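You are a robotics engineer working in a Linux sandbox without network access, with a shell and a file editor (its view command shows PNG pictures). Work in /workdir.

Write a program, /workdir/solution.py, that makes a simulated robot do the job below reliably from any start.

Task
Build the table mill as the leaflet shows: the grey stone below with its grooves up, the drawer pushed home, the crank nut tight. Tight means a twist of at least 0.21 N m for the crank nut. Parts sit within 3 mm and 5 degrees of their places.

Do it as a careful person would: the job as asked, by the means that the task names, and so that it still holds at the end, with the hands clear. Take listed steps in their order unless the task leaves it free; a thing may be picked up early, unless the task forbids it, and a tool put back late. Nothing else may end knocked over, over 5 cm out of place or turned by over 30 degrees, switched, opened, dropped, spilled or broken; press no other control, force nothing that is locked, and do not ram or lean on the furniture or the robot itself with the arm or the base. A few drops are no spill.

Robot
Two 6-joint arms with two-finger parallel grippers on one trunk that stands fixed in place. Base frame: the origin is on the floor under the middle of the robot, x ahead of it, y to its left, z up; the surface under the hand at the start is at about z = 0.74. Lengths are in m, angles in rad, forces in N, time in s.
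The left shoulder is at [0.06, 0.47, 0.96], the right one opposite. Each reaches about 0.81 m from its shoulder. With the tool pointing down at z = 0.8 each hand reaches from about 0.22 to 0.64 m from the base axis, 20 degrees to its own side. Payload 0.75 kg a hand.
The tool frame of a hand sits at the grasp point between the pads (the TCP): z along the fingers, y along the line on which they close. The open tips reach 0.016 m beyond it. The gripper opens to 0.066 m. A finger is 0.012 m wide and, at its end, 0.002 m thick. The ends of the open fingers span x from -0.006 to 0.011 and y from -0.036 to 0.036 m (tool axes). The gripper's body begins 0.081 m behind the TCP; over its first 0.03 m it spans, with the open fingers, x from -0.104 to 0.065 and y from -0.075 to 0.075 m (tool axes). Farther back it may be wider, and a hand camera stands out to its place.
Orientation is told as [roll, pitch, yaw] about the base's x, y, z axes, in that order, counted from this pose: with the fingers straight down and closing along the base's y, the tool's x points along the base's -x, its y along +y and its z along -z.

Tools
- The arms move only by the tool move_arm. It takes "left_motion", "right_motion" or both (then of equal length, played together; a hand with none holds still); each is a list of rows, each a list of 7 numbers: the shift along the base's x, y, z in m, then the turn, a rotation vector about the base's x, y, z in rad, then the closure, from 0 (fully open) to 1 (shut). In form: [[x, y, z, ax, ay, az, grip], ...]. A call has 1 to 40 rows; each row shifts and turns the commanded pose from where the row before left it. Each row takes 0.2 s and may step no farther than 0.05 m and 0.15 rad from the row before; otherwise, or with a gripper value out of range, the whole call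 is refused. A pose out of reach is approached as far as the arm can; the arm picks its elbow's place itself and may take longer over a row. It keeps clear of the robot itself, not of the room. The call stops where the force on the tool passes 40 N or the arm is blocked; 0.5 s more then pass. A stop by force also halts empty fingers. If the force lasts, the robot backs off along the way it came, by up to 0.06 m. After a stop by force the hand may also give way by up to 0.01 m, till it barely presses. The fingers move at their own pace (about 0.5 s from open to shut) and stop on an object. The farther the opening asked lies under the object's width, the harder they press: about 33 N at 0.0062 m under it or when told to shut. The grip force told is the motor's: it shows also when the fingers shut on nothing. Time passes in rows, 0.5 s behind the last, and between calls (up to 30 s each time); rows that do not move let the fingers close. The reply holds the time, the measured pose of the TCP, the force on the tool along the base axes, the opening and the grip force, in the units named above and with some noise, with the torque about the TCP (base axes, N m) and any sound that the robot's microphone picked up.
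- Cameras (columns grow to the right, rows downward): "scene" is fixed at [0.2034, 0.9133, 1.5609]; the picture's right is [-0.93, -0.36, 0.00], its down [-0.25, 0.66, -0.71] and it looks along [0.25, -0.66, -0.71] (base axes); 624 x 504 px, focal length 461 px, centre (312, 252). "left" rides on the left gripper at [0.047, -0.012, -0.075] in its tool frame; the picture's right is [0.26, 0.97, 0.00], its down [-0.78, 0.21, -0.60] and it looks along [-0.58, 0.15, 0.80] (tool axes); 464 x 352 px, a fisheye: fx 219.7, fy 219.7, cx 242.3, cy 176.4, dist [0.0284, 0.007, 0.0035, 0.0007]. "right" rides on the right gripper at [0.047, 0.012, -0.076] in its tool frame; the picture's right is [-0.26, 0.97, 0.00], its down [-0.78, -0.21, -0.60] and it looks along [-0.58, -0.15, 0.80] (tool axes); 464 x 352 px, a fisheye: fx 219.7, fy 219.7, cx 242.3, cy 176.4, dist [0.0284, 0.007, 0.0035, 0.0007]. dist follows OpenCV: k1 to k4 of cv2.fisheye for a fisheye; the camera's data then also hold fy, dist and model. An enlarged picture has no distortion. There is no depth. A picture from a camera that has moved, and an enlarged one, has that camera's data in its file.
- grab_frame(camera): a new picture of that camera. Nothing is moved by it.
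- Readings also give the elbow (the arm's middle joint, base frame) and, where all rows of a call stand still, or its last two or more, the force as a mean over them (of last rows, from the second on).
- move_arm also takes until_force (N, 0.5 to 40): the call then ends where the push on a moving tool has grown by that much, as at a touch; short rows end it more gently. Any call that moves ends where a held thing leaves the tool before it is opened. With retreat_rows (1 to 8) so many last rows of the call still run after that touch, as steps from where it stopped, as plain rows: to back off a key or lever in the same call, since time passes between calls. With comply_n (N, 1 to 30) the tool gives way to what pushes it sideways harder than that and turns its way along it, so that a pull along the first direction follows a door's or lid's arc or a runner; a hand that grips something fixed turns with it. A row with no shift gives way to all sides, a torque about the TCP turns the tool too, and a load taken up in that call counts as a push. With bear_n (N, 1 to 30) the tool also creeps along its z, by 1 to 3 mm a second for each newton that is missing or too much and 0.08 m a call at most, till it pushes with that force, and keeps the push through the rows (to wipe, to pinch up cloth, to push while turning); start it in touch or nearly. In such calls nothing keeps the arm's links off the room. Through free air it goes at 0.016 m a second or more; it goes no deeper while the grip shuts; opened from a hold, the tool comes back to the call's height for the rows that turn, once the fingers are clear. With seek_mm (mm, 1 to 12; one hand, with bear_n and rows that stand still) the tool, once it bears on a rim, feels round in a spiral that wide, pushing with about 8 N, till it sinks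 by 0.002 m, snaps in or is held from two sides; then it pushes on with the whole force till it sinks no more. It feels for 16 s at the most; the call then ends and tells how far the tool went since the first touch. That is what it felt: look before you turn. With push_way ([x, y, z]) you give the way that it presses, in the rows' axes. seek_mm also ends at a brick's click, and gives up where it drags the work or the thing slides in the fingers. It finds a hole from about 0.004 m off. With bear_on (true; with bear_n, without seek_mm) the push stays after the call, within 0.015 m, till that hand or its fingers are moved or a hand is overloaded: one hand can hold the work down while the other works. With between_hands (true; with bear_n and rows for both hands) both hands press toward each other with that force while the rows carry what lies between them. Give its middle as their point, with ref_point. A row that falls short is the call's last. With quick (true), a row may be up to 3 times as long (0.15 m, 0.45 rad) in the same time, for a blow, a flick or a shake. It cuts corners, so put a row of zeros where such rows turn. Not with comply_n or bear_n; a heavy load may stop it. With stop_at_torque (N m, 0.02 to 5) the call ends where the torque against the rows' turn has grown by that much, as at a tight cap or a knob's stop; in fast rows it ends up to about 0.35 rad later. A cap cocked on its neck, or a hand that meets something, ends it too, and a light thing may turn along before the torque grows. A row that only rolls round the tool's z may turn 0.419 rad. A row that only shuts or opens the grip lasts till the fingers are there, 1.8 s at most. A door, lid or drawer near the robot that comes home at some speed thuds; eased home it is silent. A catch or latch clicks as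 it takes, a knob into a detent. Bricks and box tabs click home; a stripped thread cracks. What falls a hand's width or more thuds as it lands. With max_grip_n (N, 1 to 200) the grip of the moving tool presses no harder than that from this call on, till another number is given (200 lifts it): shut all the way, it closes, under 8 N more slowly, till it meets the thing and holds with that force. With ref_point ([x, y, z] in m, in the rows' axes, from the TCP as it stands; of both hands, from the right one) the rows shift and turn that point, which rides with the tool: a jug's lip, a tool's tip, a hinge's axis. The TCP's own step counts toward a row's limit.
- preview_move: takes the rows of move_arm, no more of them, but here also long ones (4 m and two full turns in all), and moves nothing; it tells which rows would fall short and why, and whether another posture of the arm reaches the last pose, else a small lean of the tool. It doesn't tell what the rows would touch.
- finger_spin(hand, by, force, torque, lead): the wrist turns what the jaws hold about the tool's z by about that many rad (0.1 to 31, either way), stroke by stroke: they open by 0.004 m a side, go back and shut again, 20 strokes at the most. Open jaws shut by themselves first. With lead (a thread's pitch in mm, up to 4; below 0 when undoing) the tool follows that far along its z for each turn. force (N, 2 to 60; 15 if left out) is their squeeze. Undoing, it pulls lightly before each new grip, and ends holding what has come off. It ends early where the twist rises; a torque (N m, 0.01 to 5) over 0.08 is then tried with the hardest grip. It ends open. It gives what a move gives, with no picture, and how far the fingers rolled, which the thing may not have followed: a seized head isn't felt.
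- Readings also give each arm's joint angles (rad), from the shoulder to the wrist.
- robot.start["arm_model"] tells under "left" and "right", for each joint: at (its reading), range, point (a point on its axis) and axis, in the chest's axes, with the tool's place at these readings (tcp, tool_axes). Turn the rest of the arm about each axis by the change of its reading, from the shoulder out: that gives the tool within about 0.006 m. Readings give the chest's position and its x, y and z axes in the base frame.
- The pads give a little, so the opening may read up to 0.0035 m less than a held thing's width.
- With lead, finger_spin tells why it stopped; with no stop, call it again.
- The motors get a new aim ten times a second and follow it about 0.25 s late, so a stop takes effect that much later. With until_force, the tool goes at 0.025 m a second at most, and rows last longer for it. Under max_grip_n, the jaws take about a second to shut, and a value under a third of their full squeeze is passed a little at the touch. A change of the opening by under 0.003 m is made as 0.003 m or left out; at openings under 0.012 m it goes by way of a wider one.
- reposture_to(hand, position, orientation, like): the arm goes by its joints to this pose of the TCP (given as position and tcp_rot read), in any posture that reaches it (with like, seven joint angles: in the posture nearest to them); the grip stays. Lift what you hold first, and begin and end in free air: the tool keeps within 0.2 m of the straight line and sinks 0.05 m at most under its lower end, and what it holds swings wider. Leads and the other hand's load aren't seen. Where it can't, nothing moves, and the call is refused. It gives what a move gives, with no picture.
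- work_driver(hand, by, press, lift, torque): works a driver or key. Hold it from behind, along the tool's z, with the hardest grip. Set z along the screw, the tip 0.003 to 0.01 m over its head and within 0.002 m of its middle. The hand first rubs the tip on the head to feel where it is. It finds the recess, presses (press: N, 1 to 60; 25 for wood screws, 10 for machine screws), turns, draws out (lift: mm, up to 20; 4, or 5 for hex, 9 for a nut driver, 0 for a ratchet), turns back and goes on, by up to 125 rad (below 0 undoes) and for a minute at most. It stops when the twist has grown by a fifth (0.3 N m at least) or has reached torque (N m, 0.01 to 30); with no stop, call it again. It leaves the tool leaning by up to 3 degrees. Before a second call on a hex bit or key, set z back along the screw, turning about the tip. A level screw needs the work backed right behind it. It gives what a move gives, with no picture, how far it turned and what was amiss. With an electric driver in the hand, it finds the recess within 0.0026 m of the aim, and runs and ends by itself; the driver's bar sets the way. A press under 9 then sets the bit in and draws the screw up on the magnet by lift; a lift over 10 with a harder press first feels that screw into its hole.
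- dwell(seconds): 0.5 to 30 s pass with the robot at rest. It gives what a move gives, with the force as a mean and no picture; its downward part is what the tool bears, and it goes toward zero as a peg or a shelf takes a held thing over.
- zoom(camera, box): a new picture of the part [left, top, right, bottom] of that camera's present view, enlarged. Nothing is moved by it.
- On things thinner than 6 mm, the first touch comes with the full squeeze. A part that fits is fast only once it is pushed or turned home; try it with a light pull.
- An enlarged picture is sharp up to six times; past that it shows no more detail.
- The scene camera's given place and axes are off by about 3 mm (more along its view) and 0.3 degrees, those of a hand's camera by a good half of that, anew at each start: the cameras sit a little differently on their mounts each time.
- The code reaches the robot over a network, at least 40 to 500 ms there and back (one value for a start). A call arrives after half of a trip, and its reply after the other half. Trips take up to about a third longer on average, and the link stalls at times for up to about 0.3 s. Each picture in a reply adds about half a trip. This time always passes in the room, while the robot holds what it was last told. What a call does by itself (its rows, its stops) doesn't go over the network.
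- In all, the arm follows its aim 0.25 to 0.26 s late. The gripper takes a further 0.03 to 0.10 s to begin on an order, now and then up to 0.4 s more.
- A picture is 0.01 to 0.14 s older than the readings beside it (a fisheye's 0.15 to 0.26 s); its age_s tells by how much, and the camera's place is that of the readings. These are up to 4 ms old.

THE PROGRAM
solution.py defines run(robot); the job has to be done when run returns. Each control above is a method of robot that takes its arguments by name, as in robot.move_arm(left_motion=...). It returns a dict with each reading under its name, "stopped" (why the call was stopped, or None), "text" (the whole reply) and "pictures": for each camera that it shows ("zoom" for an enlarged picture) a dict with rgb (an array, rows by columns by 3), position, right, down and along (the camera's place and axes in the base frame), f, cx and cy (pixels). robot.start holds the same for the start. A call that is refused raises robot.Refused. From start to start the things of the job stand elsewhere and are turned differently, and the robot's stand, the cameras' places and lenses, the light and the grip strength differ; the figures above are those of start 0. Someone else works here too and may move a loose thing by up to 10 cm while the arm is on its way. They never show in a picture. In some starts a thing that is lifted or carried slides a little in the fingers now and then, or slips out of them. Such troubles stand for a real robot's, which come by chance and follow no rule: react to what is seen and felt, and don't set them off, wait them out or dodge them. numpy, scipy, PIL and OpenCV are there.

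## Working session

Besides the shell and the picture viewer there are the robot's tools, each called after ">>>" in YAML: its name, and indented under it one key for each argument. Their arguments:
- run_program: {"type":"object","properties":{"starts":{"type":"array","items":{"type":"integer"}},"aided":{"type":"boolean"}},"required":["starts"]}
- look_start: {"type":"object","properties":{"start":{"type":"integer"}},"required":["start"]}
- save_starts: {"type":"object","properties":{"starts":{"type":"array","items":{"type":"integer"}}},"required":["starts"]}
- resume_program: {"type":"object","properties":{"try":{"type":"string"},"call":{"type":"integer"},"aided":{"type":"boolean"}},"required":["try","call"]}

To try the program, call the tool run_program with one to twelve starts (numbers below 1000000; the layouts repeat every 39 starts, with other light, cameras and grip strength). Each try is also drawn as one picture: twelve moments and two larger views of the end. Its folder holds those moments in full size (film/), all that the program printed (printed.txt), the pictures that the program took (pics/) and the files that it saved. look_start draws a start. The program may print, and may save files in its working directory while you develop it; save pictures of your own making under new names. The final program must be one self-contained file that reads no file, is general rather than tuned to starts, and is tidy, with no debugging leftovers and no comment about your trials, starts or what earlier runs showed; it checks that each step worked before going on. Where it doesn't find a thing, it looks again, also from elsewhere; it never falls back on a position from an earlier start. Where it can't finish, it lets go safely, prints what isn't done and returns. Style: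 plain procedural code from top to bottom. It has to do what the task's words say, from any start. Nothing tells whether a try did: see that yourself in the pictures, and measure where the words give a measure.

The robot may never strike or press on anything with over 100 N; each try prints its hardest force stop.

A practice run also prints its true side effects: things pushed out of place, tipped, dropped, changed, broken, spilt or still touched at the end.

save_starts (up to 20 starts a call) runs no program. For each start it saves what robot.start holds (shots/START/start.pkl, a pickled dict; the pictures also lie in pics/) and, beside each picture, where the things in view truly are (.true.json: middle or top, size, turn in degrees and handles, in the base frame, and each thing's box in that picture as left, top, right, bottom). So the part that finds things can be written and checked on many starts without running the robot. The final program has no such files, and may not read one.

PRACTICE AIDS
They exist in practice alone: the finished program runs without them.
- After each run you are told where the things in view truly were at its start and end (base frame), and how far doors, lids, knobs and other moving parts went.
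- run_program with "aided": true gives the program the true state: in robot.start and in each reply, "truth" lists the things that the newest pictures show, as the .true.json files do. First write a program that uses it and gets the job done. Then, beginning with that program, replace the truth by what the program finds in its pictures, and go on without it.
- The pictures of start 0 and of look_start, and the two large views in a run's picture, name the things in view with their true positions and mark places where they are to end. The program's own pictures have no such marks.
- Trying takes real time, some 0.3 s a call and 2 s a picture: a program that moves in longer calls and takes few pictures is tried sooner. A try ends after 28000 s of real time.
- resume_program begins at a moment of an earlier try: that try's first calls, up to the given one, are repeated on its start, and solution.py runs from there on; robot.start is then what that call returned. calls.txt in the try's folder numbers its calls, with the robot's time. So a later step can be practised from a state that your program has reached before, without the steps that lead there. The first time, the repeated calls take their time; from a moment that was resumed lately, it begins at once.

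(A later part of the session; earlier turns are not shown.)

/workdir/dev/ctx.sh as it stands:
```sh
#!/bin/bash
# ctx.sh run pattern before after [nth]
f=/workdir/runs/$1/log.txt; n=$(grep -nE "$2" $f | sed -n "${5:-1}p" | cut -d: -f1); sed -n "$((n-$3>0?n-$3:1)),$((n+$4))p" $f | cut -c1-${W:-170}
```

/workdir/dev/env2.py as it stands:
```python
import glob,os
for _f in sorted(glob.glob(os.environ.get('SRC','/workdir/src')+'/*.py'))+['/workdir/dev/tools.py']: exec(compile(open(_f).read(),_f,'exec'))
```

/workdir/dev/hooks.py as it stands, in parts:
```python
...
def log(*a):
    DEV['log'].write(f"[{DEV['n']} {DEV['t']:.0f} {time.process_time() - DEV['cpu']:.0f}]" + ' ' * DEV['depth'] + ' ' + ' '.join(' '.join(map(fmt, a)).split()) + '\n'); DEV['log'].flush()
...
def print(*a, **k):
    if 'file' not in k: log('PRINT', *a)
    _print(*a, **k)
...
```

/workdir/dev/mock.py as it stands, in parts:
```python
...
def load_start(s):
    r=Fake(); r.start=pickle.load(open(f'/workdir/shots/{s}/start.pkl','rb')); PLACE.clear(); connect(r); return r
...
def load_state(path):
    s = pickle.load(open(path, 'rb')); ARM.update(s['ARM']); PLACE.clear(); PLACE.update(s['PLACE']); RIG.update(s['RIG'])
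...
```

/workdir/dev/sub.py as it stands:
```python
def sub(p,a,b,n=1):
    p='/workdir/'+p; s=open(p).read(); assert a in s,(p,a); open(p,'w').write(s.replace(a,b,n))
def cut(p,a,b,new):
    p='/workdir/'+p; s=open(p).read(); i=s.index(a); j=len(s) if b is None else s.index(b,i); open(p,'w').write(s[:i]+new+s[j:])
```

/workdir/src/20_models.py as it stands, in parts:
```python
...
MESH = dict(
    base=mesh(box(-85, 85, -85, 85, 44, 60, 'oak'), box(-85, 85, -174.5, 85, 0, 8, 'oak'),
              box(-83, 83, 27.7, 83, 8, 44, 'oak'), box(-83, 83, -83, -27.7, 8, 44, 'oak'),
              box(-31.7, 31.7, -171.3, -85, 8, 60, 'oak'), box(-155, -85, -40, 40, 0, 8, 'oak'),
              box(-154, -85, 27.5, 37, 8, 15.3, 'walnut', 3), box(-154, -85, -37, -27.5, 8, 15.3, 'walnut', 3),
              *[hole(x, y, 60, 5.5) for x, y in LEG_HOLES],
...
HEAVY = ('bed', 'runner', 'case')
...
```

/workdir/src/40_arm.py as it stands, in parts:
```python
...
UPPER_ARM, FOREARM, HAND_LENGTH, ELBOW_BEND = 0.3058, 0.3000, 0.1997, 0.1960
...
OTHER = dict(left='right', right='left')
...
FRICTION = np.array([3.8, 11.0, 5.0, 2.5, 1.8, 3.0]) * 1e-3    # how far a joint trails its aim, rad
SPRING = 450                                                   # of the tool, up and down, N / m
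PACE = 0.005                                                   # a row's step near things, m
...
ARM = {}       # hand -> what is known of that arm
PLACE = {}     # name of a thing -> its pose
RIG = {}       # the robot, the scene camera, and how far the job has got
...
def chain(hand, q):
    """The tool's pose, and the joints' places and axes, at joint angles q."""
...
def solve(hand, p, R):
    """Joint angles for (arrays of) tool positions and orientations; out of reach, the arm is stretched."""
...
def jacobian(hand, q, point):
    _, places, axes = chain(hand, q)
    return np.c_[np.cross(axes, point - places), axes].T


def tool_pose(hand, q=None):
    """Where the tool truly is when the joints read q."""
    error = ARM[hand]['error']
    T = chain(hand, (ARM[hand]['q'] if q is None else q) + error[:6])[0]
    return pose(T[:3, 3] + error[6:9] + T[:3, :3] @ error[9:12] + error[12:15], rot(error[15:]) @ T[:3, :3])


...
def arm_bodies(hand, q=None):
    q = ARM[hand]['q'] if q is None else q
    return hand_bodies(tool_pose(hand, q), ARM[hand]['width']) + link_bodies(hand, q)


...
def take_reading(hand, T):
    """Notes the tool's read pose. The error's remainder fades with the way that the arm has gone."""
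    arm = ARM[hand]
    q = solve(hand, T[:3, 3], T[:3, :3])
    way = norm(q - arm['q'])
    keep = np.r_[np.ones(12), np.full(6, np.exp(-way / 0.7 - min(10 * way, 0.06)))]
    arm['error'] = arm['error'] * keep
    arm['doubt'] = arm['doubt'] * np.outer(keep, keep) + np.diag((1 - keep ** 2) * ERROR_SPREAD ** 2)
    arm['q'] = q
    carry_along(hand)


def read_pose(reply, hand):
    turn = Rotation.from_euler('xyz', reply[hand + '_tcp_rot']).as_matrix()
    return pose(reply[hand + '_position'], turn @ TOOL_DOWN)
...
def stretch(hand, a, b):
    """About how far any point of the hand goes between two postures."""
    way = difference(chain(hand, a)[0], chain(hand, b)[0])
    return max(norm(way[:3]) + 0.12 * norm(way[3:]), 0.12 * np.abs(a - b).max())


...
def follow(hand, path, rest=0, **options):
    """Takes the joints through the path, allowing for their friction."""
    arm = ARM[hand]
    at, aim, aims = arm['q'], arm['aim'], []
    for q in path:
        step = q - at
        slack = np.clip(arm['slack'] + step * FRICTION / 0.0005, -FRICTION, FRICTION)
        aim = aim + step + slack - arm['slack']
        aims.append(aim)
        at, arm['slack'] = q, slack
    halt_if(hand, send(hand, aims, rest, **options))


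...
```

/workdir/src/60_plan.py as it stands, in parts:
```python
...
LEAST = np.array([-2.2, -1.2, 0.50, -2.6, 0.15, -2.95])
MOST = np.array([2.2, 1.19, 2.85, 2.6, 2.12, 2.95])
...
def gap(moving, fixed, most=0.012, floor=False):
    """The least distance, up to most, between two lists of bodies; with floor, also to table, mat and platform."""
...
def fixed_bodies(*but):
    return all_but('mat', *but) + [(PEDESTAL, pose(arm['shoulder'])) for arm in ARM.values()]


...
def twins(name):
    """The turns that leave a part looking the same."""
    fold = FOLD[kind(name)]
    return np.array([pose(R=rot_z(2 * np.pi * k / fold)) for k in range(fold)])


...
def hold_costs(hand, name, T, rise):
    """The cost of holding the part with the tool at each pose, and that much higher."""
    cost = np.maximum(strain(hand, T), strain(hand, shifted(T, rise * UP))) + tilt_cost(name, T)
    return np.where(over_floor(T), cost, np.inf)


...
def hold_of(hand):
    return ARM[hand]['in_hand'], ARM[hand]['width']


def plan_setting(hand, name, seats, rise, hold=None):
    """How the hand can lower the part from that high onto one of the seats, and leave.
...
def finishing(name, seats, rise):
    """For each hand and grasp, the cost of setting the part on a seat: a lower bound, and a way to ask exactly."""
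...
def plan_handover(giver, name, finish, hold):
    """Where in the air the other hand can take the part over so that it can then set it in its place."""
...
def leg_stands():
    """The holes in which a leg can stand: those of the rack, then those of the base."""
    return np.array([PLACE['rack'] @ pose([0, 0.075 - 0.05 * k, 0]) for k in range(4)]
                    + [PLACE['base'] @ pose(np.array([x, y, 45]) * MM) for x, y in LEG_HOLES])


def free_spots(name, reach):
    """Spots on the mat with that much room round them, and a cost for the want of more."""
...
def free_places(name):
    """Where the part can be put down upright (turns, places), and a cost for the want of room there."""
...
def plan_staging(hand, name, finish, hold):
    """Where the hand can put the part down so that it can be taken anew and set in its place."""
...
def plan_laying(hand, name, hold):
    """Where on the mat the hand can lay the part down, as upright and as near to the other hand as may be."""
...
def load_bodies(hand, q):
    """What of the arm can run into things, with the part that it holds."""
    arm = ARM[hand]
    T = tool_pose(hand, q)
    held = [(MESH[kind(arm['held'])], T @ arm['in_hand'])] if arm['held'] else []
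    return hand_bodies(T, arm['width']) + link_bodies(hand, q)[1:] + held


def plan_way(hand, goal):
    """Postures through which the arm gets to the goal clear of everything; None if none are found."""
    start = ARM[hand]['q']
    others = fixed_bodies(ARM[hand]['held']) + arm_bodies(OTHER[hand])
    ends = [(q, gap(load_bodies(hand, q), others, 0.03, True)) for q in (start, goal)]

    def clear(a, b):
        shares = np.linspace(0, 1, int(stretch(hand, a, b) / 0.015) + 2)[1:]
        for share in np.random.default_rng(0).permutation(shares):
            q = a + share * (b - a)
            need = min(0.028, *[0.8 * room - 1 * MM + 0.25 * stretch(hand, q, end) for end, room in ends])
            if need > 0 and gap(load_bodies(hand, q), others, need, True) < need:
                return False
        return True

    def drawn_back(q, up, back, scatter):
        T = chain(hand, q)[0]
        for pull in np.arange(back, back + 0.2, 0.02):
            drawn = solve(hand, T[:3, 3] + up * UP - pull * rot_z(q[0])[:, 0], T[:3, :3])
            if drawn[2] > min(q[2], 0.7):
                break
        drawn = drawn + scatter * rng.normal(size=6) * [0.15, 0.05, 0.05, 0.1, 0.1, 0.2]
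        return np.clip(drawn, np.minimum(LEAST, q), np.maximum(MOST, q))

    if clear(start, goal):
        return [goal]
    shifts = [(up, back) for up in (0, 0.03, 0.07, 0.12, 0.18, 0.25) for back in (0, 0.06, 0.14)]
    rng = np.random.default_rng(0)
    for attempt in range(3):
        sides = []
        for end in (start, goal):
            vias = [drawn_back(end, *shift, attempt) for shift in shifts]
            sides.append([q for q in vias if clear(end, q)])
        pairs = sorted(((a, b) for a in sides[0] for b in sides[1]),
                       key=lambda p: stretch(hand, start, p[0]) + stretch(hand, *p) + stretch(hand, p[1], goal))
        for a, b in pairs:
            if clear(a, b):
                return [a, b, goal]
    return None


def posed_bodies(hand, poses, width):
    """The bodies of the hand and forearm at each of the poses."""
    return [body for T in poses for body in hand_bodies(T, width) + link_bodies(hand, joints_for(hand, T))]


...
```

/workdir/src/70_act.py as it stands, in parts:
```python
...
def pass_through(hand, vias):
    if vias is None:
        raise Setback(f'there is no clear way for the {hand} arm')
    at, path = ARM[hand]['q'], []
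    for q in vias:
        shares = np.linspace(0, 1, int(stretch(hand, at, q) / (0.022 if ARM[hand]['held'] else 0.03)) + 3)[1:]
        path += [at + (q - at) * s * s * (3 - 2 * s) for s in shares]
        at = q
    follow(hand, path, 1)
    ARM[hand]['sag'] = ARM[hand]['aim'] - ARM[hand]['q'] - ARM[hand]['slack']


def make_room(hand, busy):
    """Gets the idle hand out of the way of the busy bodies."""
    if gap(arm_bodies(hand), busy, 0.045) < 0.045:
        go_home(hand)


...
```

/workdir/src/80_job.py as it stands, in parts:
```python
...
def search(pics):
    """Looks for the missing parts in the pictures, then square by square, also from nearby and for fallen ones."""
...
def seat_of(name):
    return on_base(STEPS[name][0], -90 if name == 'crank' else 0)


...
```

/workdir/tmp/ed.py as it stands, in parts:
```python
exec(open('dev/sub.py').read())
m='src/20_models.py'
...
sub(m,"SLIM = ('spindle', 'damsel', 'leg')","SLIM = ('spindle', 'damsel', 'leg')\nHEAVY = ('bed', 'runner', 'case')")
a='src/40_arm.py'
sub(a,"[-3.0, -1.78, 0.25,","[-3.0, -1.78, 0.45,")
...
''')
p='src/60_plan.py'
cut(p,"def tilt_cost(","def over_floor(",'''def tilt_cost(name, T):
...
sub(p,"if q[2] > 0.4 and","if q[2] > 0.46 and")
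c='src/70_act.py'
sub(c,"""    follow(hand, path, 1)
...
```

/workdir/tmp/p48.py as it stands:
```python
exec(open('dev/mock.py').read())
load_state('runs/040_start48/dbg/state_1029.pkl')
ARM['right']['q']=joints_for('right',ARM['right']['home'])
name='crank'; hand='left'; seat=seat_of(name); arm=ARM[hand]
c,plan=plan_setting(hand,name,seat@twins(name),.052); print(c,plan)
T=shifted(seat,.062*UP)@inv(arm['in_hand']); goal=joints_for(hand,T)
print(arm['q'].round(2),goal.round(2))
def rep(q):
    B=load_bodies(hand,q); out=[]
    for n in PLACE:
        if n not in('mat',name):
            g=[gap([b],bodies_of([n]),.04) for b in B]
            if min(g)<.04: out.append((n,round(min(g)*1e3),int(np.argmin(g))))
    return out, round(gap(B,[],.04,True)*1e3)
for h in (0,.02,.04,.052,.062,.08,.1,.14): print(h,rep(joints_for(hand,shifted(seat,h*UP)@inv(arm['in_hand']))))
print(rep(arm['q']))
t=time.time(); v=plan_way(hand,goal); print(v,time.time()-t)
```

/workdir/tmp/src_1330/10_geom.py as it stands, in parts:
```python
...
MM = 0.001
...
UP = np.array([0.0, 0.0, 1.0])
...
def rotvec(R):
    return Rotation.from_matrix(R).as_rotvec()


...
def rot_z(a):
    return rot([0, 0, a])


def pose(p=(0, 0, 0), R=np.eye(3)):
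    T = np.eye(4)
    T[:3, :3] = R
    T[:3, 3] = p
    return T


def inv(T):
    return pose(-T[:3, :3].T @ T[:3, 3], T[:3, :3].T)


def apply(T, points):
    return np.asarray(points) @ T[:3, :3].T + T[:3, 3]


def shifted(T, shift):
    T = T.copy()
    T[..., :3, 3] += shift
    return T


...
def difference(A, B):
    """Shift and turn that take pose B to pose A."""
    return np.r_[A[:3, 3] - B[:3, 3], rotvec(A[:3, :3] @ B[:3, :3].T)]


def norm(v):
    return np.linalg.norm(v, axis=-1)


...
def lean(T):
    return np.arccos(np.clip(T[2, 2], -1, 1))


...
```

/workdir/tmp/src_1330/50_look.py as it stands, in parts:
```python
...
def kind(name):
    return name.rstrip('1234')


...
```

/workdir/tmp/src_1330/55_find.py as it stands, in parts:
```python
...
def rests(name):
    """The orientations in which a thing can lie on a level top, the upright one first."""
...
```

```bash
cd /workdir && export OMP_NUM_THREADS=1 OPENBLAS_NUM_THREADS=1 && cat > tmp/trav.py <<'E'
import glob,re,numpy as np
rows=[]
for f in sorted(glob.glob('runs/037*/log.txt')+glob.glob('runs/040*/log.txt')):
    ctx=''
    for l in open(f):
        m=re.search(r'> (\w+ \w+)',l)
        if m and 'mount' in l: ctx=m[1]
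        m=re.search(r'travel \(\d+\) (\w+) \[(.*?)\]',l)
        if m: rows.append((np.array(m[2].split(),float),f.split('/')[1],ctx,l.split()[0],m[1]))
A=np.array([r[0] for r in rows]); n=np.linalg.norm(A[:,:3],axis=1)
print(len(A),np.percentile(n,[50,75,90,95,99]).round(1),np.percentile(A[:,2],[1,5,25,50,75,95,99]).round(1))
for i in np.argsort(-n)[:30]: print(*rows[i])
E
python3 tmp/trav.py
```

```text
1236 [ 6.6 10.3 14.8 17.8 27.1] [-15.4 -11.7  -5.5  -1.3   3.   12.8  19.1]
[-14.4  16.4 -43.7 174.2 145.4 108. ] 037_start26 mount leg3 [1030 left
[  -9.4  -38.6   19.  -121.3   -0.7 -219.3] 040_start50 mount leg2 [1459 left
[  37.7   12.1   -9.5   -4.6 -195.1  260.2] 040_start50 mount leg3 [1522 left
[ 2.820e+01  2.610e+01 -2.000e-01 -4.800e+00 -1.791e+02  2.371e+02] 040_start50 mount nut [2286 left
[-18.3   0.5 -32.2  51.4  84.8 -15.7] 040_start50 mount leg2 [1356 right
[  19.6   25.1  -10.3  101.4 -101.5  182.3] 040_start50 mount case [1153 right
[ 18.4   3.2 -25.9 -73.1 -83.1 137.2] 040_start50 mount leg2 [1365 left
[ 23.  -13.2  14.3  13.2 -45.3 -71.1] 037_start23 mount hopper [1335 right
[  18.3   -6.5   22.3 -114.8 -100.7   71.4] 040_start50 mount leg2 [1437 left
[  8.6   2.5  27.6 -53.3 -44.1  -4.1] 040_start58 mount crank [1029 left
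[  1.4  -3.2  28.5 -60.  -49.8   0.4] 037_start100 mount crank [1123 left
[  -0.6    3.9  -27.3 -104.    38.3  -16.2] 040_start50 mount leg1 [1286 left
[ 20.8 -14.1  11.    7.4 -26.7 -67.8] 037_start23 mount hopper [1274 right
[ 20.7 -11.8  11.6   6.3 -27.4 -60.8] 037_start23 mount hopper [1305 right
[  2.7  -7.3  25.1 -49.3 -85.9  31.4] 037_start11 mount rynd [640 left
[ -7.5  -9.2  22.7  -2.3 -44.7  15.9] 040_start58 mount drawer [54 left
[ 19.7 -11.   11.1   4.2 -25.1 -69.5] 037_start23 mount hopper [1243 right
[ 20.5  -8.9  11.5  11.8 -28.6 -67.6] 037_start23 mount hopper [1116 right
[ -22.4   -1.5  -10.3   11.3  131.4 -128.6] 037_start11 mount runner [788 left
[ 19.5  -9.8  11.2   9.8 -24.9 -67.2] 037_start23 mount hopper [1181 right
[ 17.5  -3.2  16.8 -96.5 -69.9  61.5] 040_start58 mount frame [1109 left
[ 18.9 -11.2  10.7   9.8 -25.7 -68.9] 037_start23 mount hopper [1212 right
[ 19.3 -10.6   9.7   2.5 -25.7 -67.6] 037_start23 mount hopper [1148 right
[ 2.2 23.6 -2.4 22.7 19.4 43.1] 037_start14 mount nut [1300 right
[ -4.7   3.8 -22.7 -25.2  51.6  -5.3] 040_start50 mount case [1098 left
[  3.3 -11.   20.1 -33.8 -19.   17.5] 037_start8 mount drawer [36 left
[-21.3   3.6  -7.8 -33.6  39.6 -36.3] 037_start26 mount crank [1362 left
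[ -4.4  18.4 -12.1  46.9  -3.7  29.8] 040_start50 mount case [1014 right
[ 3.7 -0.5 22.  58.8 -7.8 -5.1] 037_start0 mount leg4 [801 right
[  3.7   0.9  21.9  51.2 -18.1  15.2] 037_start8 mount leg3 [833 right
```

```bash
cd /workdir && export OMP_NUM_THREADS=1 OPENBLAS_NUM_THREADS=1 && cat > tmp/sag.py <<'E'
exec(open('dev/mock.py').read())
load_start(0)
runs=['037_start0','037_start3','037_start8','037_start14','037_start100','040_start40','040_start49','040_start66','040_start73','040_start48','040_start43','037_start11']
def feats(h,q):
    T,P,A=chain(h,q)
    pts=[P[2],P[3],T[:3,3]-0.1*T[:3,2],T[:3,3],T[:3,3]-.1*T[:3,2]+.1*T[:3,0]]
    return np.array([np.cross(A,p-P)[:,2] for p in pts]).T
for r in runs:
    J=[l.split() for l in open(f'runs/{r}/joints.txt')]
    for h in ('left','right'):
        R=[j for j in J if j[0]==h]; X=np.array([j[2:] for j in R],float); held=np.array([j[1] for j in R])
        big=np.r_[False,norm(np.diff(X[:,:6],axis=0))>0.3]&(held=='None')
        q=X[big,:6]; d=X[big,6:12]-q-X[big,12:18]; F=np.array([feats(h,x) for x in q])
        out=[]
        for j in (0,1,2,3,4,5):
            M=np.c_[np.ones(len(q)),F[:,j,[0,1,2] if j==1 else [1,2] if j==2 else [2]]] if j not in(0,5) else np.ones((len(q),1))
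            c=np.linalg.lstsq(M,d[:,j],rcond=None)[0]; out.append(f"{(c*1e3).round()} {d[:,j].std()*1e3:.0f}>{(d[:,j]-M@c).std()*1e3:.0f}")
        print(r[4:],h[0],len(q),' | '.join(out))
E
python3 tmp/sag.py | sed 's/\. / /g; s/\.\]/]/g; s/  */ /g'
```

```text
start0 l 28 [-4] 8>8 | [ 43 -133 128 25] 10>8 | [ -63 -560 319] 17>15 | [10 75] 21>20 | [ -12 -138] 18>17 | [-10] 20>20
start0 r 121 [4] 6>6 | [ 114 -398 607 -193] 11>11 | [ -115 -1264 797] 26>25 | [-20 -78] 14>14 | [ -23 -335] 24>24 | [13] 12>12
start3 l 25 [-1] 6>6 | [ 45 -146 44 115] 12>9 | [ -64 -266 40] 16>14 | [ 9 -13] 15>15 | [-9 29] 14>14 | [-2] 16>16
start3 r 124 [8] 4>4 | [ 130 -404 600 -131] 14>12 | [-116 -895 412] 28>27 | [-18 -59] 9>9 | [ -26 -269] 23>23 | [13] 9>9
start8 l 29 [-6] 9>9 | [ 91 -240 380 -45] 18>11 | [ -69 -396 82] 24>21 | [17 17] 25>25 | [-23 102] 24>24 | [-12] 26>26
start8 r 144 [14] 10>10 | [ -3 -35 -114 116] 9>9 | [109 31 404] 25>23 | [ -16 -351] 12>10 | [ -4 -339] 24>23 | [17] 9>9
start14 l 32 [-7] 6>6 | [ 47 -136 223 -63] 9>8 | [ -57 -444 278] 19>17 | [ 18 -22] 20>20 | [ -7 -50] 17>17 | [-19] 21>21
start14 r 136 [7] 5>5 | [ 84 -334 174 136] 14>13 | [-105 -915 506] 28>27 | [-22 24] 13>13 | [-17 -90] 28>28 | [11] 12>12
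start100 l 27 [-8] 7>7 | [ 37 -67 180 -51] 9>6 | [ -28 -387 288] 13>11 | [ 14 -47] 17>17 | [ -3 -66] 13>13 | [-15] 18>18
start100 r 140 [10] 5>5 | [ 77 -258 296 -1] 13>12 | [-102 -648 217] 22>21 | [ -20 -235] 14>13 | [-17 67] 21>21 | [13] 11>11
start40 l 29 [-6] 6>6 | [ 68 -179 199 37] 13>9 | [ -51 -461 260] 14>11 | [14 65] 18>18 | [ -10 -124] 13>13 | [-11] 16>16
start40 r 136 [8] 4>4 | [ 90 -315 350 -24] 12>11 | [-138 -853 321] 22>21 | [ -12 -380] 13>10 | [ -27 -348] 21>20 | [6] 8>8
start49 l 29 [-2] 8>8 | [ 81 -202 332 -51] 13>8 | [ -74 -475 182] 16>13 | [ 9 -86] 20>20 | [-14 -42] 18>18 | [-9] 18>18
start49 r 137 [7] 4>4 | [ 50 -233 -6 198] 10>10 | [ -74 -679 381] 20>20 | [ -16 -608] 15>11 | [ -16 -175] 20>20 | [11] 9>9
start66 l 14 [-4] 6>6 | [ 65 -151 262 -39] 10>8 | [ -49 -200 22] 18>17 | [ 15 219] 18>17 | [-13 18] 20>20 | [-13] 18>18
start66 r 18 [8] 7>7 | [ 230 -791 891 -84] 10>7 | [ -128 -1464 947] 26>15 | [ -15 -232] 15>14 | [ -23 -742] 22>18 | [7] 13>13
start73 l 23 [-3] 6>6 | [ 51 -134 30 131] 12>7 | [ -34 -216 131] 13>13 | [10 -2] 18>18 | [-2 3] 13>13 | [-6] 17>17
start73 r 21 [9] 8>8 | [ 138 -438 402 76] 17>13 | [-155 -651 34] 26>24 | [-16 -66] 22>22 | [-34 445] 26>24 | [11] 20>20
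start48 l 25 [-7] 8>8 | [ 41 -105 151 -11] 9>8 | [ -28 -536 422] 15>11 | [ 13 -200] 16>16 | [ -11 -167] 13>12 | [-10] 18>18
start48 r 25 [11] 6>6 | [ 155 -435 742 -202] 14>9 | [-152 -755 151] 20>17 | [-29 375] 18>16 | [-29 126] 21>21 | [19] 21>21
start43 l 18 [-5] 5>5 | [ 56 -95 148 31] 9>6 | [ -57 -383 186] 12>10 | [ 14 -685] 13>9 | [-11 57] 13>13 | [-11] 12>12
start43 r 13 [8] 7>7 | [ 150 -348 651 -147] 13>6 | [ -99 -363 -26] 17>13 | [-21 25] 24>24 | [-16 353] 24>21 | [21] 25>25
start11 l 25 [-2] 11>11 | [ 167 -483 906 -311] 12>6 | [ -114 -1332 793] 22>14 | [ 5 -192] 25>24 | [ -33 -233] 23>23 | [-7] 20>20
start11 r 27 [4] 11>11 | [ 22 -154 178 -58] 12>11 | [ -54 -631 424] 22>18 | [-8 41] 12>12 | [ -8 -73] 12>12 | [12] 14>14
```

```bash
cd /workdir && export OMP_NUM_THREADS=1 OPENBLAS_NUM_THREADS=1 && cat > tmp/sag2.py <<'E'
exec(open('dev/mock.py').read())
load_start(0)
runs=['037_start0','037_start3','037_start8','037_start14','037_start100','040_start40','040_start49','040_start66','040_start73','040_start48','040_start43','037_start11','040_start50','037_start26','040_start58','037_start23']
def feats(h,q):
    T,P,A=chain(h,q)
    pts=[P[2],P[3],T[:3,3]-0.1*T[:3,2],T[:3,3]]
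    return np.array([np.cross(A,p-P)[:,2] for p in pts]).T
def off(h,x):
    A=chain(h,x[:6])[0]; B=chain(h,x[6:12]-x[12:18])[0]
    return np.r_[A[:3,3]-B[:3,3],rotvec(B[:3,:3].T@A[:3,:3])]
def model(h,q,held):
    T=chain(h,q)[0]; J=jacobian(h,q,T[:3,3]); J[3:]=T[:3,:3].T@J[3:]; F=feats(h,q)
    cols=[J[:,1]*F[1,0],J[:,1]*F[1,1],J[:,1]*F[1,2],J[:,2]*F[2,1],J[:,2]*F[2,2],J[:,3]*F[3,2],J[:,4]*F[4,2]]
    return np.array(cols).T
old=[];new=[];M=[];H=[];W=[]
for r in runs:
    J=[l.split() for l in open(f'runs/{r}/joints.txt')]
    for h in ('left','right'):
        R=[j for j in J if j[0]==h]; X=np.array([j[2:] for j in R],float)
        for i in range(2,len(X)):
            if stretch(h,X[i,:6],X[i-1,:6])>0.15 and abs(X[i,12:18]).max()>0:
                a,b=X[i-1],X[i]
                want=b[6:12]-b[12:18]-(a[6:12]-a[12:18]-a[:6])
                old.append(difference(chain(h,b[:6])[0],chain(h,want)[0])); new.append(off(h,b)-off(h,a)); M.append(model(h,b[:6],0)-model(h,a[:6],0)); H.append(R[i][1]); W.append(r)
old,new,M,H,W=map(np.array,(old,new,M,H,W))
P=lambda e:(np.percentile(norm(e[:,:3]),[50,75,90,95,99,100])*1e3).round(1).tolist()+(np.percentile(norm(e[:,3:]),[50,90,99])*1e3).round().tolist()
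print(len(old)); print('old',P(old)); print('rebased',P(new))
w=np.array([1,1,1,.15,.15,.15]); k=(H=='None')&(norm(new[:,:3])<.03)
c=np.linalg.lstsq((M[k]*w[:,None]).reshape(-1,7),(new[k]*w).ravel(),rcond=None)[0]; print(c); res=new-M@c; print('model',P(res))
for n in sorted(set(map(kind,H))):
    k=np.array([kind(x)==n for x in H]); print(n,k.sum(),P(old[k])[:6],P(new[k])[:6],P(res[k])[:6])
for i in np.argsort(-norm(new[:,:3]))[:12]: print(W[i],H[i],(old[i]*1e3).round(),(new[i]*1e3).round())
E
python3 tmp/sag2.py
```

```text
1222
old [7.6, 11.9, 16.1, 18.9, 26.1, 45.4, 31.0, 61.0, 145.0]
rebased [8.1, 12.0, 15.4, 17.3, 21.2, 31.8, 29.0, 55.0, 76.0]
[-0.0424 -0.0242 -0.0007  0.0031 -0.0423 -0.0726 -0.0476]
model [2.8, 4.1, 5.7, 7.1, 12.0, 16.7, 8.0, 14.0, 27.0]
None 960 [7.7, 12.0, 16.0, 18.9, 25.9, 41.4] [7.7, 11.7, 15.2, 17.3, 21.2, 31.8] [2.7, 3.9, 5.3, 6.5, 9.7, 16.7]
bed 23 [7.1, 9.0, 10.9, 12.2, 13.4, 13.7] [8.7, 9.8, 12.4, 13.0, 14.6, 15.1] [5.8, 8.5, 10.6, 12.2, 12.7, 12.8]
case 18 [4.6, 8.8, 12.9, 17.4, 18.8, 19.1] [7.2, 9.0, 10.8, 13.6, 16.4, 17.1] [4.4, 5.7, 7.1, 8.0, 8.3, 8.4]
crank 14 [12.1, 19.0, 24.8, 27.4, 28.8, 29.2] [15.4, 17.6, 20.7, 21.5, 22.5, 22.7] [3.2, 3.9, 4.5, 5.5, 6.7, 7.0]
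damsel 14 [10.3, 16.0, 18.7, 19.4, 19.5, 19.5] [12.0, 13.6, 14.8, 15.9, 17.1, 17.4] [2.7, 4.3, 5.8, 6.5, 6.8, 6.9]
drawer 19 [5.9, 7.7, 11.8, 12.0, 12.4, 12.5] [8.6, 10.5, 13.1, 18.0, 20.8, 21.6] [2.8, 3.9, 6.1, 9.0, 9.8, 10.0]
frame 26 [5.3, 6.6, 7.1, 8.4, 13.3, 14.8] [7.1, 8.4, 10.0, 10.1, 10.5, 10.6] [2.5, 3.8, 5.4, 5.8, 8.3, 9.1]
hopper 23 [5.2, 9.0, 11.5, 13.0, 14.5, 14.9] [5.3, 8.3, 14.9, 17.0, 17.9, 18.1] [3.6, 4.5, 6.1, 8.6, 10.1, 10.4]
leg 55 [11.1, 14.7, 16.0, 21.9, 40.4, 45.4] [13.6, 15.4, 16.3, 16.9, 17.4, 17.9] [3.7, 5.6, 8.7, 10.3, 12.6, 13.2]
lid 10 [5.8, 8.1, 9.9, 13.8, 16.9, 17.7] [8.5, 10.4, 12.3, 16.8, 20.3, 21.2] [4.6, 5.2, 6.3, 9.5, 12.0, 12.7]
nut 10 [5.1, 5.6, 6.0, 6.4, 6.7, 6.7] [5.0, 5.6, 7.3, 7.5, 7.7, 7.7] [4.2, 5.7, 7.4, 8.1, 8.6, 8.7]
runner 18 [6.4, 7.2, 9.3, 11.1, 12.8, 13.3] [8.8, 10.6, 14.5, 15.9, 16.3, 16.4] [3.5, 4.5, 5.5, 6.4, 7.3, 7.5]
rynd 16 [10.2, 18.2, 19.4, 21.2, 24.4, 25.3] [11.8, 13.8, 14.9, 15.4, 15.8, 15.9] [2.7, 3.8, 5.8, 6.3, 6.5, 6.6]
spindle 16 [12.3, 15.1, 17.3, 18.3, 19.2, 19.4] [12.6, 13.4, 14.6, 15.6, 17.6, 18.1] [2.3, 2.6, 3.7, 4.6, 6.5, 6.9]
040_start50 None [ 16.  -2.  31. -50. -81.  20.] [  6.   2.  31. -30. -48. -12.]
040_start40 None [  6.   4.  17. -53. -37.  37.] [  3.  -4.  31. -14. -44.  16.]
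037_start8 None [ -4.  -3.   3.  19. -53.  26.] [-7.  2. 22. 33. 36. -3.]
040_start58 crank [ -6.  -2. -26.  53.  38.   8.] [ -1.   5. -22.  11. -49.  13.]
040_start40 None [ -2.  -6.   3. -76.   6.   2.] [ 1.  0. 22. 52. 14. -9.]
037_start23 None [  9.  -4.  14.  -3. -18. -53.] [  5.   4.  21. -11. -23.  12.]
040_start49 None [  3.  -6.   7.  12. -50. -22.] [-3. -1. 21. 42.  7. 10.]
037_start100 None [  5.   1.  13.  40. -22. -14.] [  2.   5.  21.  16. -27.  -2.]
037_start8 drawer [ 3.  1. 11.  7. -5. -7.] [  3.  -3.  21.   2. -33.  -2.]
037_start26 None [  7.  -6.  12. -18. -47. -22.] [  0.   0.  22.   4. -23.  -9.]
040_start50 None [ 14.   4.  -3. -62. -90.  85.] [  2.  -3.  21. -19.  48. -11.]
040_start73 None [ -2. -10.   6.   4. -56. -19.] [-3. -0. 21. 41. 16.  1.]
```

```bash
cd /workdir && export OMP_NUM_THREADS=1 OPENBLAS_NUM_THREADS=1 && python3 - <<'E'
s=open('tmp/sag2.py').read()
s=s.replace("cols=[J[:,1]*F[1,0],J[:,1]*F[1,1],J[:,1]*F[1,2],J[:,2]*F[2,1],J[:,2]*F[2,2],J[:,3]*F[3,2],J[:,4]*F[4,2]]",
 "cols=[J[:,1]*F[1,0],J[:,1]*F[1,2],J[:,2]*F[2,2],J[:,3]*F[3,2]+J[:,4]*F[4,2]]+[x*(held in HEAVY) for x in (J[:,1]*F[1,3],J[:,2]*F[2,3],J[:,3]*F[3,3]+J[:,4]*F[4,3])]")
s=s.replace("model(h,b[:6],0)-model(h,a[:6],0)","model(h,b[:6],R[i][1])-model(h,a[:6],R[i][1])").replace("k=(H=='None')&","k=")
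open('tmp/sag3.py','w').write(s)
E
python3 tmp/sag3.py | head -12
```

```text
1222
old [7.6, 11.9, 16.1, 18.9, 26.1, 45.4, 31.0, 61.0, 145.0]
rebased [8.1, 12.0, 15.4, 17.3, 21.2, 31.8, 29.0, 55.0, 76.0]
[-0.0479 -0.0203 -0.0381 -0.0537  0.0019 -0.022   0.0218]
model [2.8, 4.1, 5.7, 7.0, 11.8, 16.3, 8.0, 14.0, 25.0]
None 960 [7.7, 12.0, 16.0, 18.9, 25.9, 41.4] [7.7, 11.7, 15.2, 17.3, 21.2, 31.8] [2.7, 3.9, 5.4, 6.7, 9.6, 16.3]
bed 23 [7.1, 9.0, 10.9, 12.2, 13.4, 13.7] [8.7, 9.8, 12.4, 13.0, 14.6, 15.1] [5.8, 8.7, 10.7, 12.2, 13.1, 13.4]
case 18 [4.6, 8.8, 12.9, 17.4, 18.8, 19.1] [7.2, 9.0, 10.8, 13.6, 16.4, 17.1] [4.0, 5.6, 7.3, 8.0, 8.2, 8.3]
crank 14 [12.1, 19.0, 24.8, 27.4, 28.8, 29.2] [15.4, 17.6, 20.7, 21.5, 22.5, 22.7] [3.2, 4.0, 4.6, 5.4, 6.3, 6.6]
damsel 14 [10.3, 16.0, 18.7, 19.4, 19.5, 19.5] [12.0, 13.6, 14.8, 15.9, 17.1, 17.4] [2.7, 4.5, 5.8, 6.3, 6.6, 6.7]
drawer 19 [5.9, 7.7, 11.8, 12.0, 12.4, 12.5] [8.6, 10.5, 13.1, 18.0, 20.8, 21.6] [2.8, 4.0, 6.0, 8.9, 9.7, 9.8]
frame 26 [5.3, 6.6, 7.1, 8.4, 13.3, 14.8] [7.1, 8.4, 10.0, 10.1, 10.5, 10.6] [2.5, 4.1, 5.5, 5.8, 8.3, 9.2]
```

```bash
cd /workdir && export OMP_NUM_THREADS=1 OPENBLAS_NUM_THREADS=1 && python3 - <<'E'
exec(open('dev/sub.py').read())
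sub('src/40_arm.py',"SPRING = 450 ","""DROOP = np.array([[0, 48, 0, 0, 0, 0], [0, 20, 38, 54, 54, 0]]) * 1e-3    # per lever of elbow and of hand, rad / m
SPRING = 450 """)
sub('src/40_arm.py',"def tool_pose(hand, q=None):",'''def droop(hand, q):
    """How far the joints give way under the arm's own weight."""
    T, places, axes = chain(hand, q)
    weights = np.array([places[2], apply(T, -HAND_LENGTH / 2 * UP)])
    return (DROOP * np.cross(axes, weights[:, None] - places)[..., 2]).sum(0)


def tool_pose(hand, q=None):''')
sub('src/40_arm.py','allowing for their friction."""','allowing for their friction and droop."""')
sub('src/40_arm.py',"aim = aim + step + slack - arm['slack']","aim = aim + step + slack - arm['slack'] + droop(hand, q) - droop(hand, at)")
cut('src/70_act.py',"    at, path = ARM[hand]['q'], []\n","def make_room","""    arm = ARM[hand]
    at, path = arm['q'], []
    arm['aim'] = at + arm['slack'] + droop(hand, at)
    for q in vias:
        shares = np.linspace(0, 1, int(stretch(hand, at, q) / (0.022 if arm['held'] else 0.03)) + 3)[1:]
        path += [at + (q - at) * s * s * (3 - 2 * s) for s in shares]
        at = q
    follow(hand, path, 1)
    arm['sag'] = arm['aim'] - arm['q'] - arm['slack']


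""")
cut('src/60_plan.py',"def plan_way(hand, goal):","def posed_bodies",'''def plan_way(hand, goal):
    """Postures through which the arm gets to the goal clear of everything; None if none are found.
    Routes are grown from both ends, first upward and toward the shoulder, then at random, until two can be joined."""
    start = ARM[hand]['q']
    others = fixed_bodies(ARM[hand]['held']) + arm_bodies(OTHER[hand])
    ends = [(q, gap(load_bodies(hand, q), others, 0.03, True)) for q in (start, goal)]
    rng = np.random.default_rng(round(10 * RIG['whim']))

    def clear(a, b, margin):
        for share in rng.permutation(np.linspace(0, 1, int(stretch(hand, a, b) / 0.015) + 2)[1:]):
            q = a + share * (b - a)
            need = min(margin, *[0.8 * room - 1 * MM + 0.25 * stretch(hand, q, end) for end, room in ends])
            if need > 0 and gap(load_bodies(hand, q), others, need, True) < need:
                return False
        return True

    def drawn_back(q, up, back, scatter):
        T = shifted(chain(hand, q)[0], scatter * rng.normal(size=3) * [0.05, 0.05, 0])
        for pull in np.arange(back, back + 0.2, 0.02):
            drawn = solve(hand, T[:3, 3] + up * UP - pull * rot_z(q[0])[:, 0], T[:3, :3])
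            if drawn[2] > min(q[2], 0.7):
                break
        drawn[3:] += scatter * rng.normal(size=3) * [0.1, 0.1, 0.2]
        return np.clip(drawn, np.minimum(LEAST, q), np.maximum(MOST, q))

    def length(route):
        return sum(stretch(hand, a, b) for a, b in zip(route, route[1:]))

    if clear(start, goal, 0.028):
        return [goal]
    shifts = [(up, back) for up in (0.01, 0.03, 0.07, 0.12, 0.18, 0.25) for back in (0, 0.06, 0.14)]
    outward, inward, tried = [[start]], [[goal]], set()
    for attempt, margin in enumerate((0.028, 0.028, 0.024, 0.02, 0.016, 0.016, 0.012, 0.012)):
        for routes in (outward, inward):
            stems = [routes[rng.integers(len(routes)) * (rng.random() < 0.5)] for _ in shifts]
            grown = [stem + [drawn_back(stem[-1], *shift, attempt > 0)] for stem, shift in zip(stems, shifts)]
            routes += [route for route in grown if clear(*route[-2:], margin)]
        ways = {(i, k): a + b[::-1] for i, a in enumerate(outward) for k, b in enumerate(inward) if (i, k) not in tried}
        for i, k in sorted(ways, key=lambda pair: length(ways[pair]))[:350]:
            tried.add((i, k))
            if clear(outward[i][-1], inward[k][-1], margin):
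                return ways[i, k][1:]
    return None


''')
E
cat >> tmp/p48.py <<'E'
for w in (0.5,1,1.5,2):
    RIG['whim']=w; t=time.time(); v=plan_way(hand,goal); print(len(v),round(time.time()-t,1),[ (tool_pose(hand,q)[:3,3]*1e3).round().tolist() for q in v])
E
python3 tmp/p48.py | tail -5
```

```text
[array([-0.2912, -0.0786,  2.26  ,  0.7103,  1.3076,  0.9371]), array([-1.237 ,  0.3778,  1.2361,  0.6277,  1.1212,  2.0205]), array([-1.1099,  0.8623,  0.7956,  0.6519,  1.0559,  2.0692]), array([-0.9369,  0.8966,  0.8309,  0.5686,  0.8886,  2.1741])] 1.8467280864715576
4 2.4 [[472.0, 559.0, 1085.0], [503.0, -18.0, 1084.0], [496.0, -79.0, 943.0], [515.0, -44.0, 913.0]]
4 4.2 [[299.0, 508.0, 1010.0], [405.0, -12.0, 1033.0], [430.0, -69.0, 928.0], [515.0, -44.0, 913.0]]
4 3.0 [[477.0, 556.0, 841.0], [315.0, 136.0, 1175.0], [387.0, -102.0, 909.0], [515.0, -44.0, 913.0]]
4 2.1 [[474.0, 559.0, 1014.0], [394.0, -9.0, 1099.0], [463.0, -105.0, 963.0], [515.0, -44.0, 913.0]]
```

```bash
cd /workdir && W=200 dev/ctx.sh 040_start43 'Setback' 60 22 | grep -v "calibrate"
```

```text
[583 820 170]   settle (0) right [-0.2 -0.7 -3.4 0.8 9.7 -0.5]
[585 823 170]   slide (2) right left 0.0 [0.3 0.9 -0.1 1.5 9.2 -1.5] [-1.6 0.1 2.8]
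[586 824 170]   settle (1) right [-0.2 0.4 0.2 -0.1 10.5 -1.7]
[589 828 170]   slide (3) right left -0.4 [0.7 0.9 0.4 1.9 7.2 -3.8] [2.8 1.8 2.3]
[592 828 173]   measure leg2 True score 0.63 r:0.58/181 l:0.75/80 s:0.64/95 moved [-0.1 -0.1 0.1 -2 1.4 -3.9]
[593 832 173]   slide (1) right left 0.4 [0.2 0.6 -0.2 -0.8 8.1 -0.2] [1.7 0.7 5.4]
[596 835 173]   settle (3) right [-2.4 -2.4 -2.3 -5.4 8.4 5.6]
[599 835 175]   measure leg2 True score 0.64 r:0.57/183 l:0.76/80 s:0.65/100 moved [-0.5 -0.6 -0.3 -30.4 30.4 0.7]
[602 841 175]   settle (3) right [-1.2 -1.2 -1.9 -10.2 8.4 2]
[605 841 177]   measure leg2 True score 0.62 r:0.59/185 l:0.72/81 s:0.60/100 moved [-0.6 -0.5 0.5 -12.7 9.2 0.5]
[608 847 177]   settle (3) right [-1.7 -0.9 -1.6 -6.6 10.2 -0.1]
[611 847 179]   measure leg2 True score 0.61 r:0.60/186 l:0.74/80 s:0.54/105 moved [-0.4 -0.3 0.7 -10.1 15.6 -1]
[612 850 179]   settle (1) right [-0.4 -0.4 -0.7 3.8 -5.5 -0.4]
[615 850 182]   measure leg2 True score 0.63 r:0.61/188 l:0.73/79 s:0.58/104 moved [0 -0.2 2.1 -9 3.7 1.5]
[616 854 182]   relax (1) right [4.9 4.1 -1]
[620 859 182]   slide (4) right left -1.1 [-0.7 -0.5 -1.2 17.6 -13.2 -2.6] [0.1 -0.4 -4.9]
[623 859 184]   measure leg2 True score 0.64 r:0.65/188 l:0.68/93 s:0.60/130 moved [0.1 0.2 0.2 4.8 -0.5 5.5]
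[624 863 184]   settle (1) right [-0.1 -1.8 -1.6 -2.6 0.4 -2.1]
[626 866 184]   slide (2) right left 0.7 [0.1 -0.6 -0.5 -12.3 9.6 -0.3] [2.1 2.3 0.8]
[626 866 184]   settle (0) right [0.1 -0.6 -1.5 -12.3 9.6 -0.3]
[629 869 184]   slide (3) right left -0.2 [1.1 -0.3 0.2 -15.3 11.6 0.5] [-2.1 -0.7 1.7]
[632 869 186]   measure leg2 True score 0.63 r:0.61/191 l:0.73/81 s:0.60/108 moved [-0.1 -0.1 0 -2.4 0.7 -0.5]
[633 873 186]   slide (1) right left -0.2 [-0.5 0 0.1 -13.4 12.4 4.7] [-1.9 -0.8 4.8]
[636 876 186]   settle (3) right [-1.9 -1.2 -2.2 -3.8 9.7 -0.1]
[639 876 189]   measure leg2 True score 0.63 r:0.62/191 l:0.70/79 s:0.58/107 moved [-0.3 -0.3 0.3 -9.7 13.7 1.2]
[642 882 189]   settle (3) right [-2.3 -1.8 -2.2 -5.2 11.2 0.4]
[645 882 191]   measure leg2 True score 0.62 r:0.62/197 l:0.70/78 s:0.57/109 moved [-0.4 -0.5 0.4 -19.3 18.2 1.5]
[648 889 191]   settle (3) right [-0.4 -0.5 0 -11.2 5.9 -0.8]
[651 889 194]   measure leg2 True score 0.63 r:0.65/197 l:0.70/79 s:0.55/108 moved [0 -0.1 2.8 -5.5 0.2 3.3]
[654 895 194]   settle (3) right [4.6 4.1 6.6 13.4 -19.3 3.1]
[657 895 199]   measure leg2 True score 0.59 r:0.56/217 l:0.68/67 s:0.61/90 moved [1 0.9 9.5 51 -56.9 35.4]
[658 901 199]   relax (1) right [5.2 3.5 -1.3]
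[662 906 199]   slide (4) right left -0.8 [-1.3 -1 -0.8 13.2 -9.8 -5.3] [-0.9 0.5 -4.1]
[665 906 201]   measure leg2 True score 0.60 r:0.61/217 l:0.63/80 s:0.55/108 moved [0.1 0.1 0 2.3 -0.7 4.1]
[667 912 201]   slide (2) right left -0.2 [-0.7 -0.2 -0.2 1.9 -2.4 2.3] [0.4 -0.1 -5.2]
[667 912 202]  > put_away right
[667 912 202]   ! Setback there is no place to put the leg down
[667 912 202]  ! Setback there is no place to put the leg down
[667 912 202] PRINT Trying anew: there is no place to put the leg down.
[667 912 202] > take_stock
[668 917 202]  travel (1) left [-5.5 -0.5 -9.1 33.8 35.7 -41.2]
[669 917 202]  check_base 0.74/700 [0 0 0]
[672 917 204]  measure leg2 True score 0.61 r:0.63/216 s:0.58/153 moved [0 0.1 0 1.5 0.8 19.8]
[681 917 204]  measure frame True score 0.80 s:0.83/300 s:0.80/300 s:0.81/300 s:0.80/300 moved [0 1 0.6 0.7 -0.1 0.6]
[681 917 204]  measure hopper True score 0.68 s:0.68/300 s:0.68/300 s:0.71/300 s:0.68/300 moved [-0.1 1 0.6 0.4 0.8 -0.7]
[681 917 204]  measure crank True score 0.66 s:0.67/205 s:0.67/172 s:0.63/195 moved [0 0 0 -0.1 0.8 0.4]
[681 917 204]  measure lid True score 0.84 s:0.85/207 s:0.84/178 s:0.83/114 s:0.86/209 moved [0 -0.9 -0.7 0 -0.5 0.4]
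[681 917 204]  measure nut True score 0.69 s:0.68/87 s:0.68/75 s:0.70/70 moved [0 -0.1 -0.1 0 4.5 -1.2]
[681 917 204] > mount leg2
[683 917 204]  all_in_place (2) True
[683 917 205]  > put_away right
[683 917 205]   ! Setback there is no place to put the leg down
[683 917 205]  ! Setback there is no place to put the leg down
[683 917 205] PRINT Trying anew: there is no place to put the leg down.
[683 917 205] > take_stock
[684 924 205]  travel (1) left [0.2 1.8 1.8 -7.4 -2.1 0.2]
[685 924 205]  check_base 0.75/700 [0 0 0]
```

```bash
cd /workdir && export OMP_NUM_THREADS=1 OPENBLAS_NUM_THREADS=1 && W=200 dev/ctx.sh 040_start43 '> mount leg2' 0 36 | grep -v "calibrate"; cat > tmp/p43.py <<'E'
exec(open('dev/mock.py').read())
load_state('runs/040_start43/dbg/state_667.pkl')
hand,name='right','leg2'; arm=ARM[hand]
print(inv(arm['in_hand']).round(3), arm['q'].round(2), PLACE[name].round(3))
seats=seat_of(name)@twins(name); fin=finishing(name,seats,.035)
t=time.time(); print('setting',plan_setting(hand,name,seats,.035)[0]); print('handover',plan_handover(hand,name,fin,hold_of(hand))[0]); print('staging',plan_staging(hand,name,fin,hold_of(hand))[0]); print('laying',plan_laying(hand,name,hold_of(hand))[0],time.time()-t)
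S,_=free_places(name); print(hold_costs(hand,name,S@inv(arm['in_hand']),.04).min(0))
print([round(np.degrees(lean(pose(R=R)))) for R in rests(name)], len(free_spots(name,MESH['leg']['radius']+.01)[0]))
print(leg_stands()[:,:3,3])
E
python3 tmp/p43.py
```

```text
[553 775 157] > mount leg2
[555 775 157]  all_in_place (2) True
[555 775 164]  plan_fetching (0) leg2 10.4 right tilt 0 camz 0.0 w 16.3 at [1.8 1.8 102]
[555 775 164]  > take leg2 0.045
[556 788 164]   travel (1) right [-7.2 3 -13.5 3.1 28 10.2]
[558 788 166]   measure leg2 True score 0.63 r:0.62/114 s:0.65/52 moved [0.1 0.6 -0.4 -1.5 3.2 0]
[559 792 166]   settle (1) right [0.4 0.5 1.9 2.7 -4.9 3.7]
[561 794 166]   slide (2) right left -1.1 [0.6 0.1 1.1 2.9 -7.1 1] [0.3 0.4 1.7]
[562 794 166]   measure leg2 True score 0.65 r:0.65/159 moved [-0.1 -0.1 0.3 -1.9 -0.1 0]
[562 794 166]   settle (0) right [0.2 0.3 -0.7 1.3 -6.4 1.3]
[565 799 166]   slide (3) right left -0.8 [0.2 0.1 0.8 4.8 -13.1 -3.7] [-3.5 -2.6 1.5]
[565 799 166]   settle (0) right [0.2 0.1 0.8 4.8 -13.1 -3.7]
[566 800 166]   set_opening (1) right 0.0 -> 15.8
[570 805 166]   slide (4) right left -0.1 [-0.7 -0.2 -0.1 13.6 -16.2 3.3] [0.8 -0.3 -5.3]
[571 805 167]   measure leg2 True score 0.63 r:0.63/184 moved [0.2 -0.6 0.2 9 -1.3 -1]
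[571 805 169]  > set_down right 0.015 0.015
[572 810 169]   travel (1) right [1.7 0.4 1.3 2.3 -7 -2.1]
[576 815 170]   measure leg2 True score 0.67 r:0.62/180 l:0.66/92 s:0.78/109 moved [0.2 0.1 -0.2 1.7 -2.3 11.8]
[578 818 170]   settle (2) right [1 -0.2 0.7 4.4 8.9 1.4]
[580 820 170]   slide (2) right left 0.3 [-0.5 -0.6 -0.3 0.3 12.1 -0.5] [0.8 2.5 1.8]
[583 820 170]   measure leg2 True score 0.67 r:0.62/179 l:0.72/93 s:0.71/123 moved [-0.1 0.1 -0.1 1 2 2.1]
[583 820 170]   settle (0) right [-0.2 -0.7 -3.4 0.8 9.7 -0.5]
[585 823 170]   slide (2) right left 0.0 [0.3 0.9 -0.1 1.5 9.2 -1.5] [-1.6 0.1 2.8]
[586 824 170]   settle (1) right [-0.2 0.4 0.2 -0.1 10.5 -1.7]
[589 828 170]   slide (3) right left -0.4 [0.7 0.9 0.4 1.9 7.2 -3.8] [2.8 1.8 2.3]
[592 828 173]   measure leg2 True score 0.63 r:0.58/181 l:0.75/80 s:0.64/95 moved [-0.1 -0.1 0.1 -2 1.4 -3.9]
[593 832 173]   slide (1) right left 0.4 [0.2 0.6 -0.2 -0.8 8.1 -0.2] [1.7 0.7 5.4]
[596 835 173]   settle (3) right [-2.4 -2.4 -2.3 -5.4 8.4 5.6]
[[-0.747 -0.665  0.023  0.001]
 [-0.664  0.747  0.025  0.001]
 [-0.033  0.003 -0.999  0.085]
 [ 0.     0.     0.     1.   ]] [ 0.71  0.24  1.85  0.03  1.03 -0.02] [[ 1.    -0.01   0.013  0.362]
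 [ 0.01   1.     0.013 -0.211]
 [-0.014 -0.013  1.     0.803]
 [ 0.     0.     0.     1.   ]]
setting inf
handover inf
staging inf
laying inf 1.1260507106781006
[0.0323 0.0536    inf    inf    inf]
[0, 90, 180] 36
[[ 0.36   -0.2128  0.752 ]
 [ 0.3602 -0.2628  0.752 ]
 [ 0.3604 -0.3128  0.752 ]
 [ 0.3606 -0.3628  0.752 ]
 [ 0.6023  0.0399  0.797 ]
 [ 0.6018  0.1759  0.797 ]
 [ 0.4658  0.1754  0.797 ]
 [ 0.4663  0.0394  0.797 ]]
```

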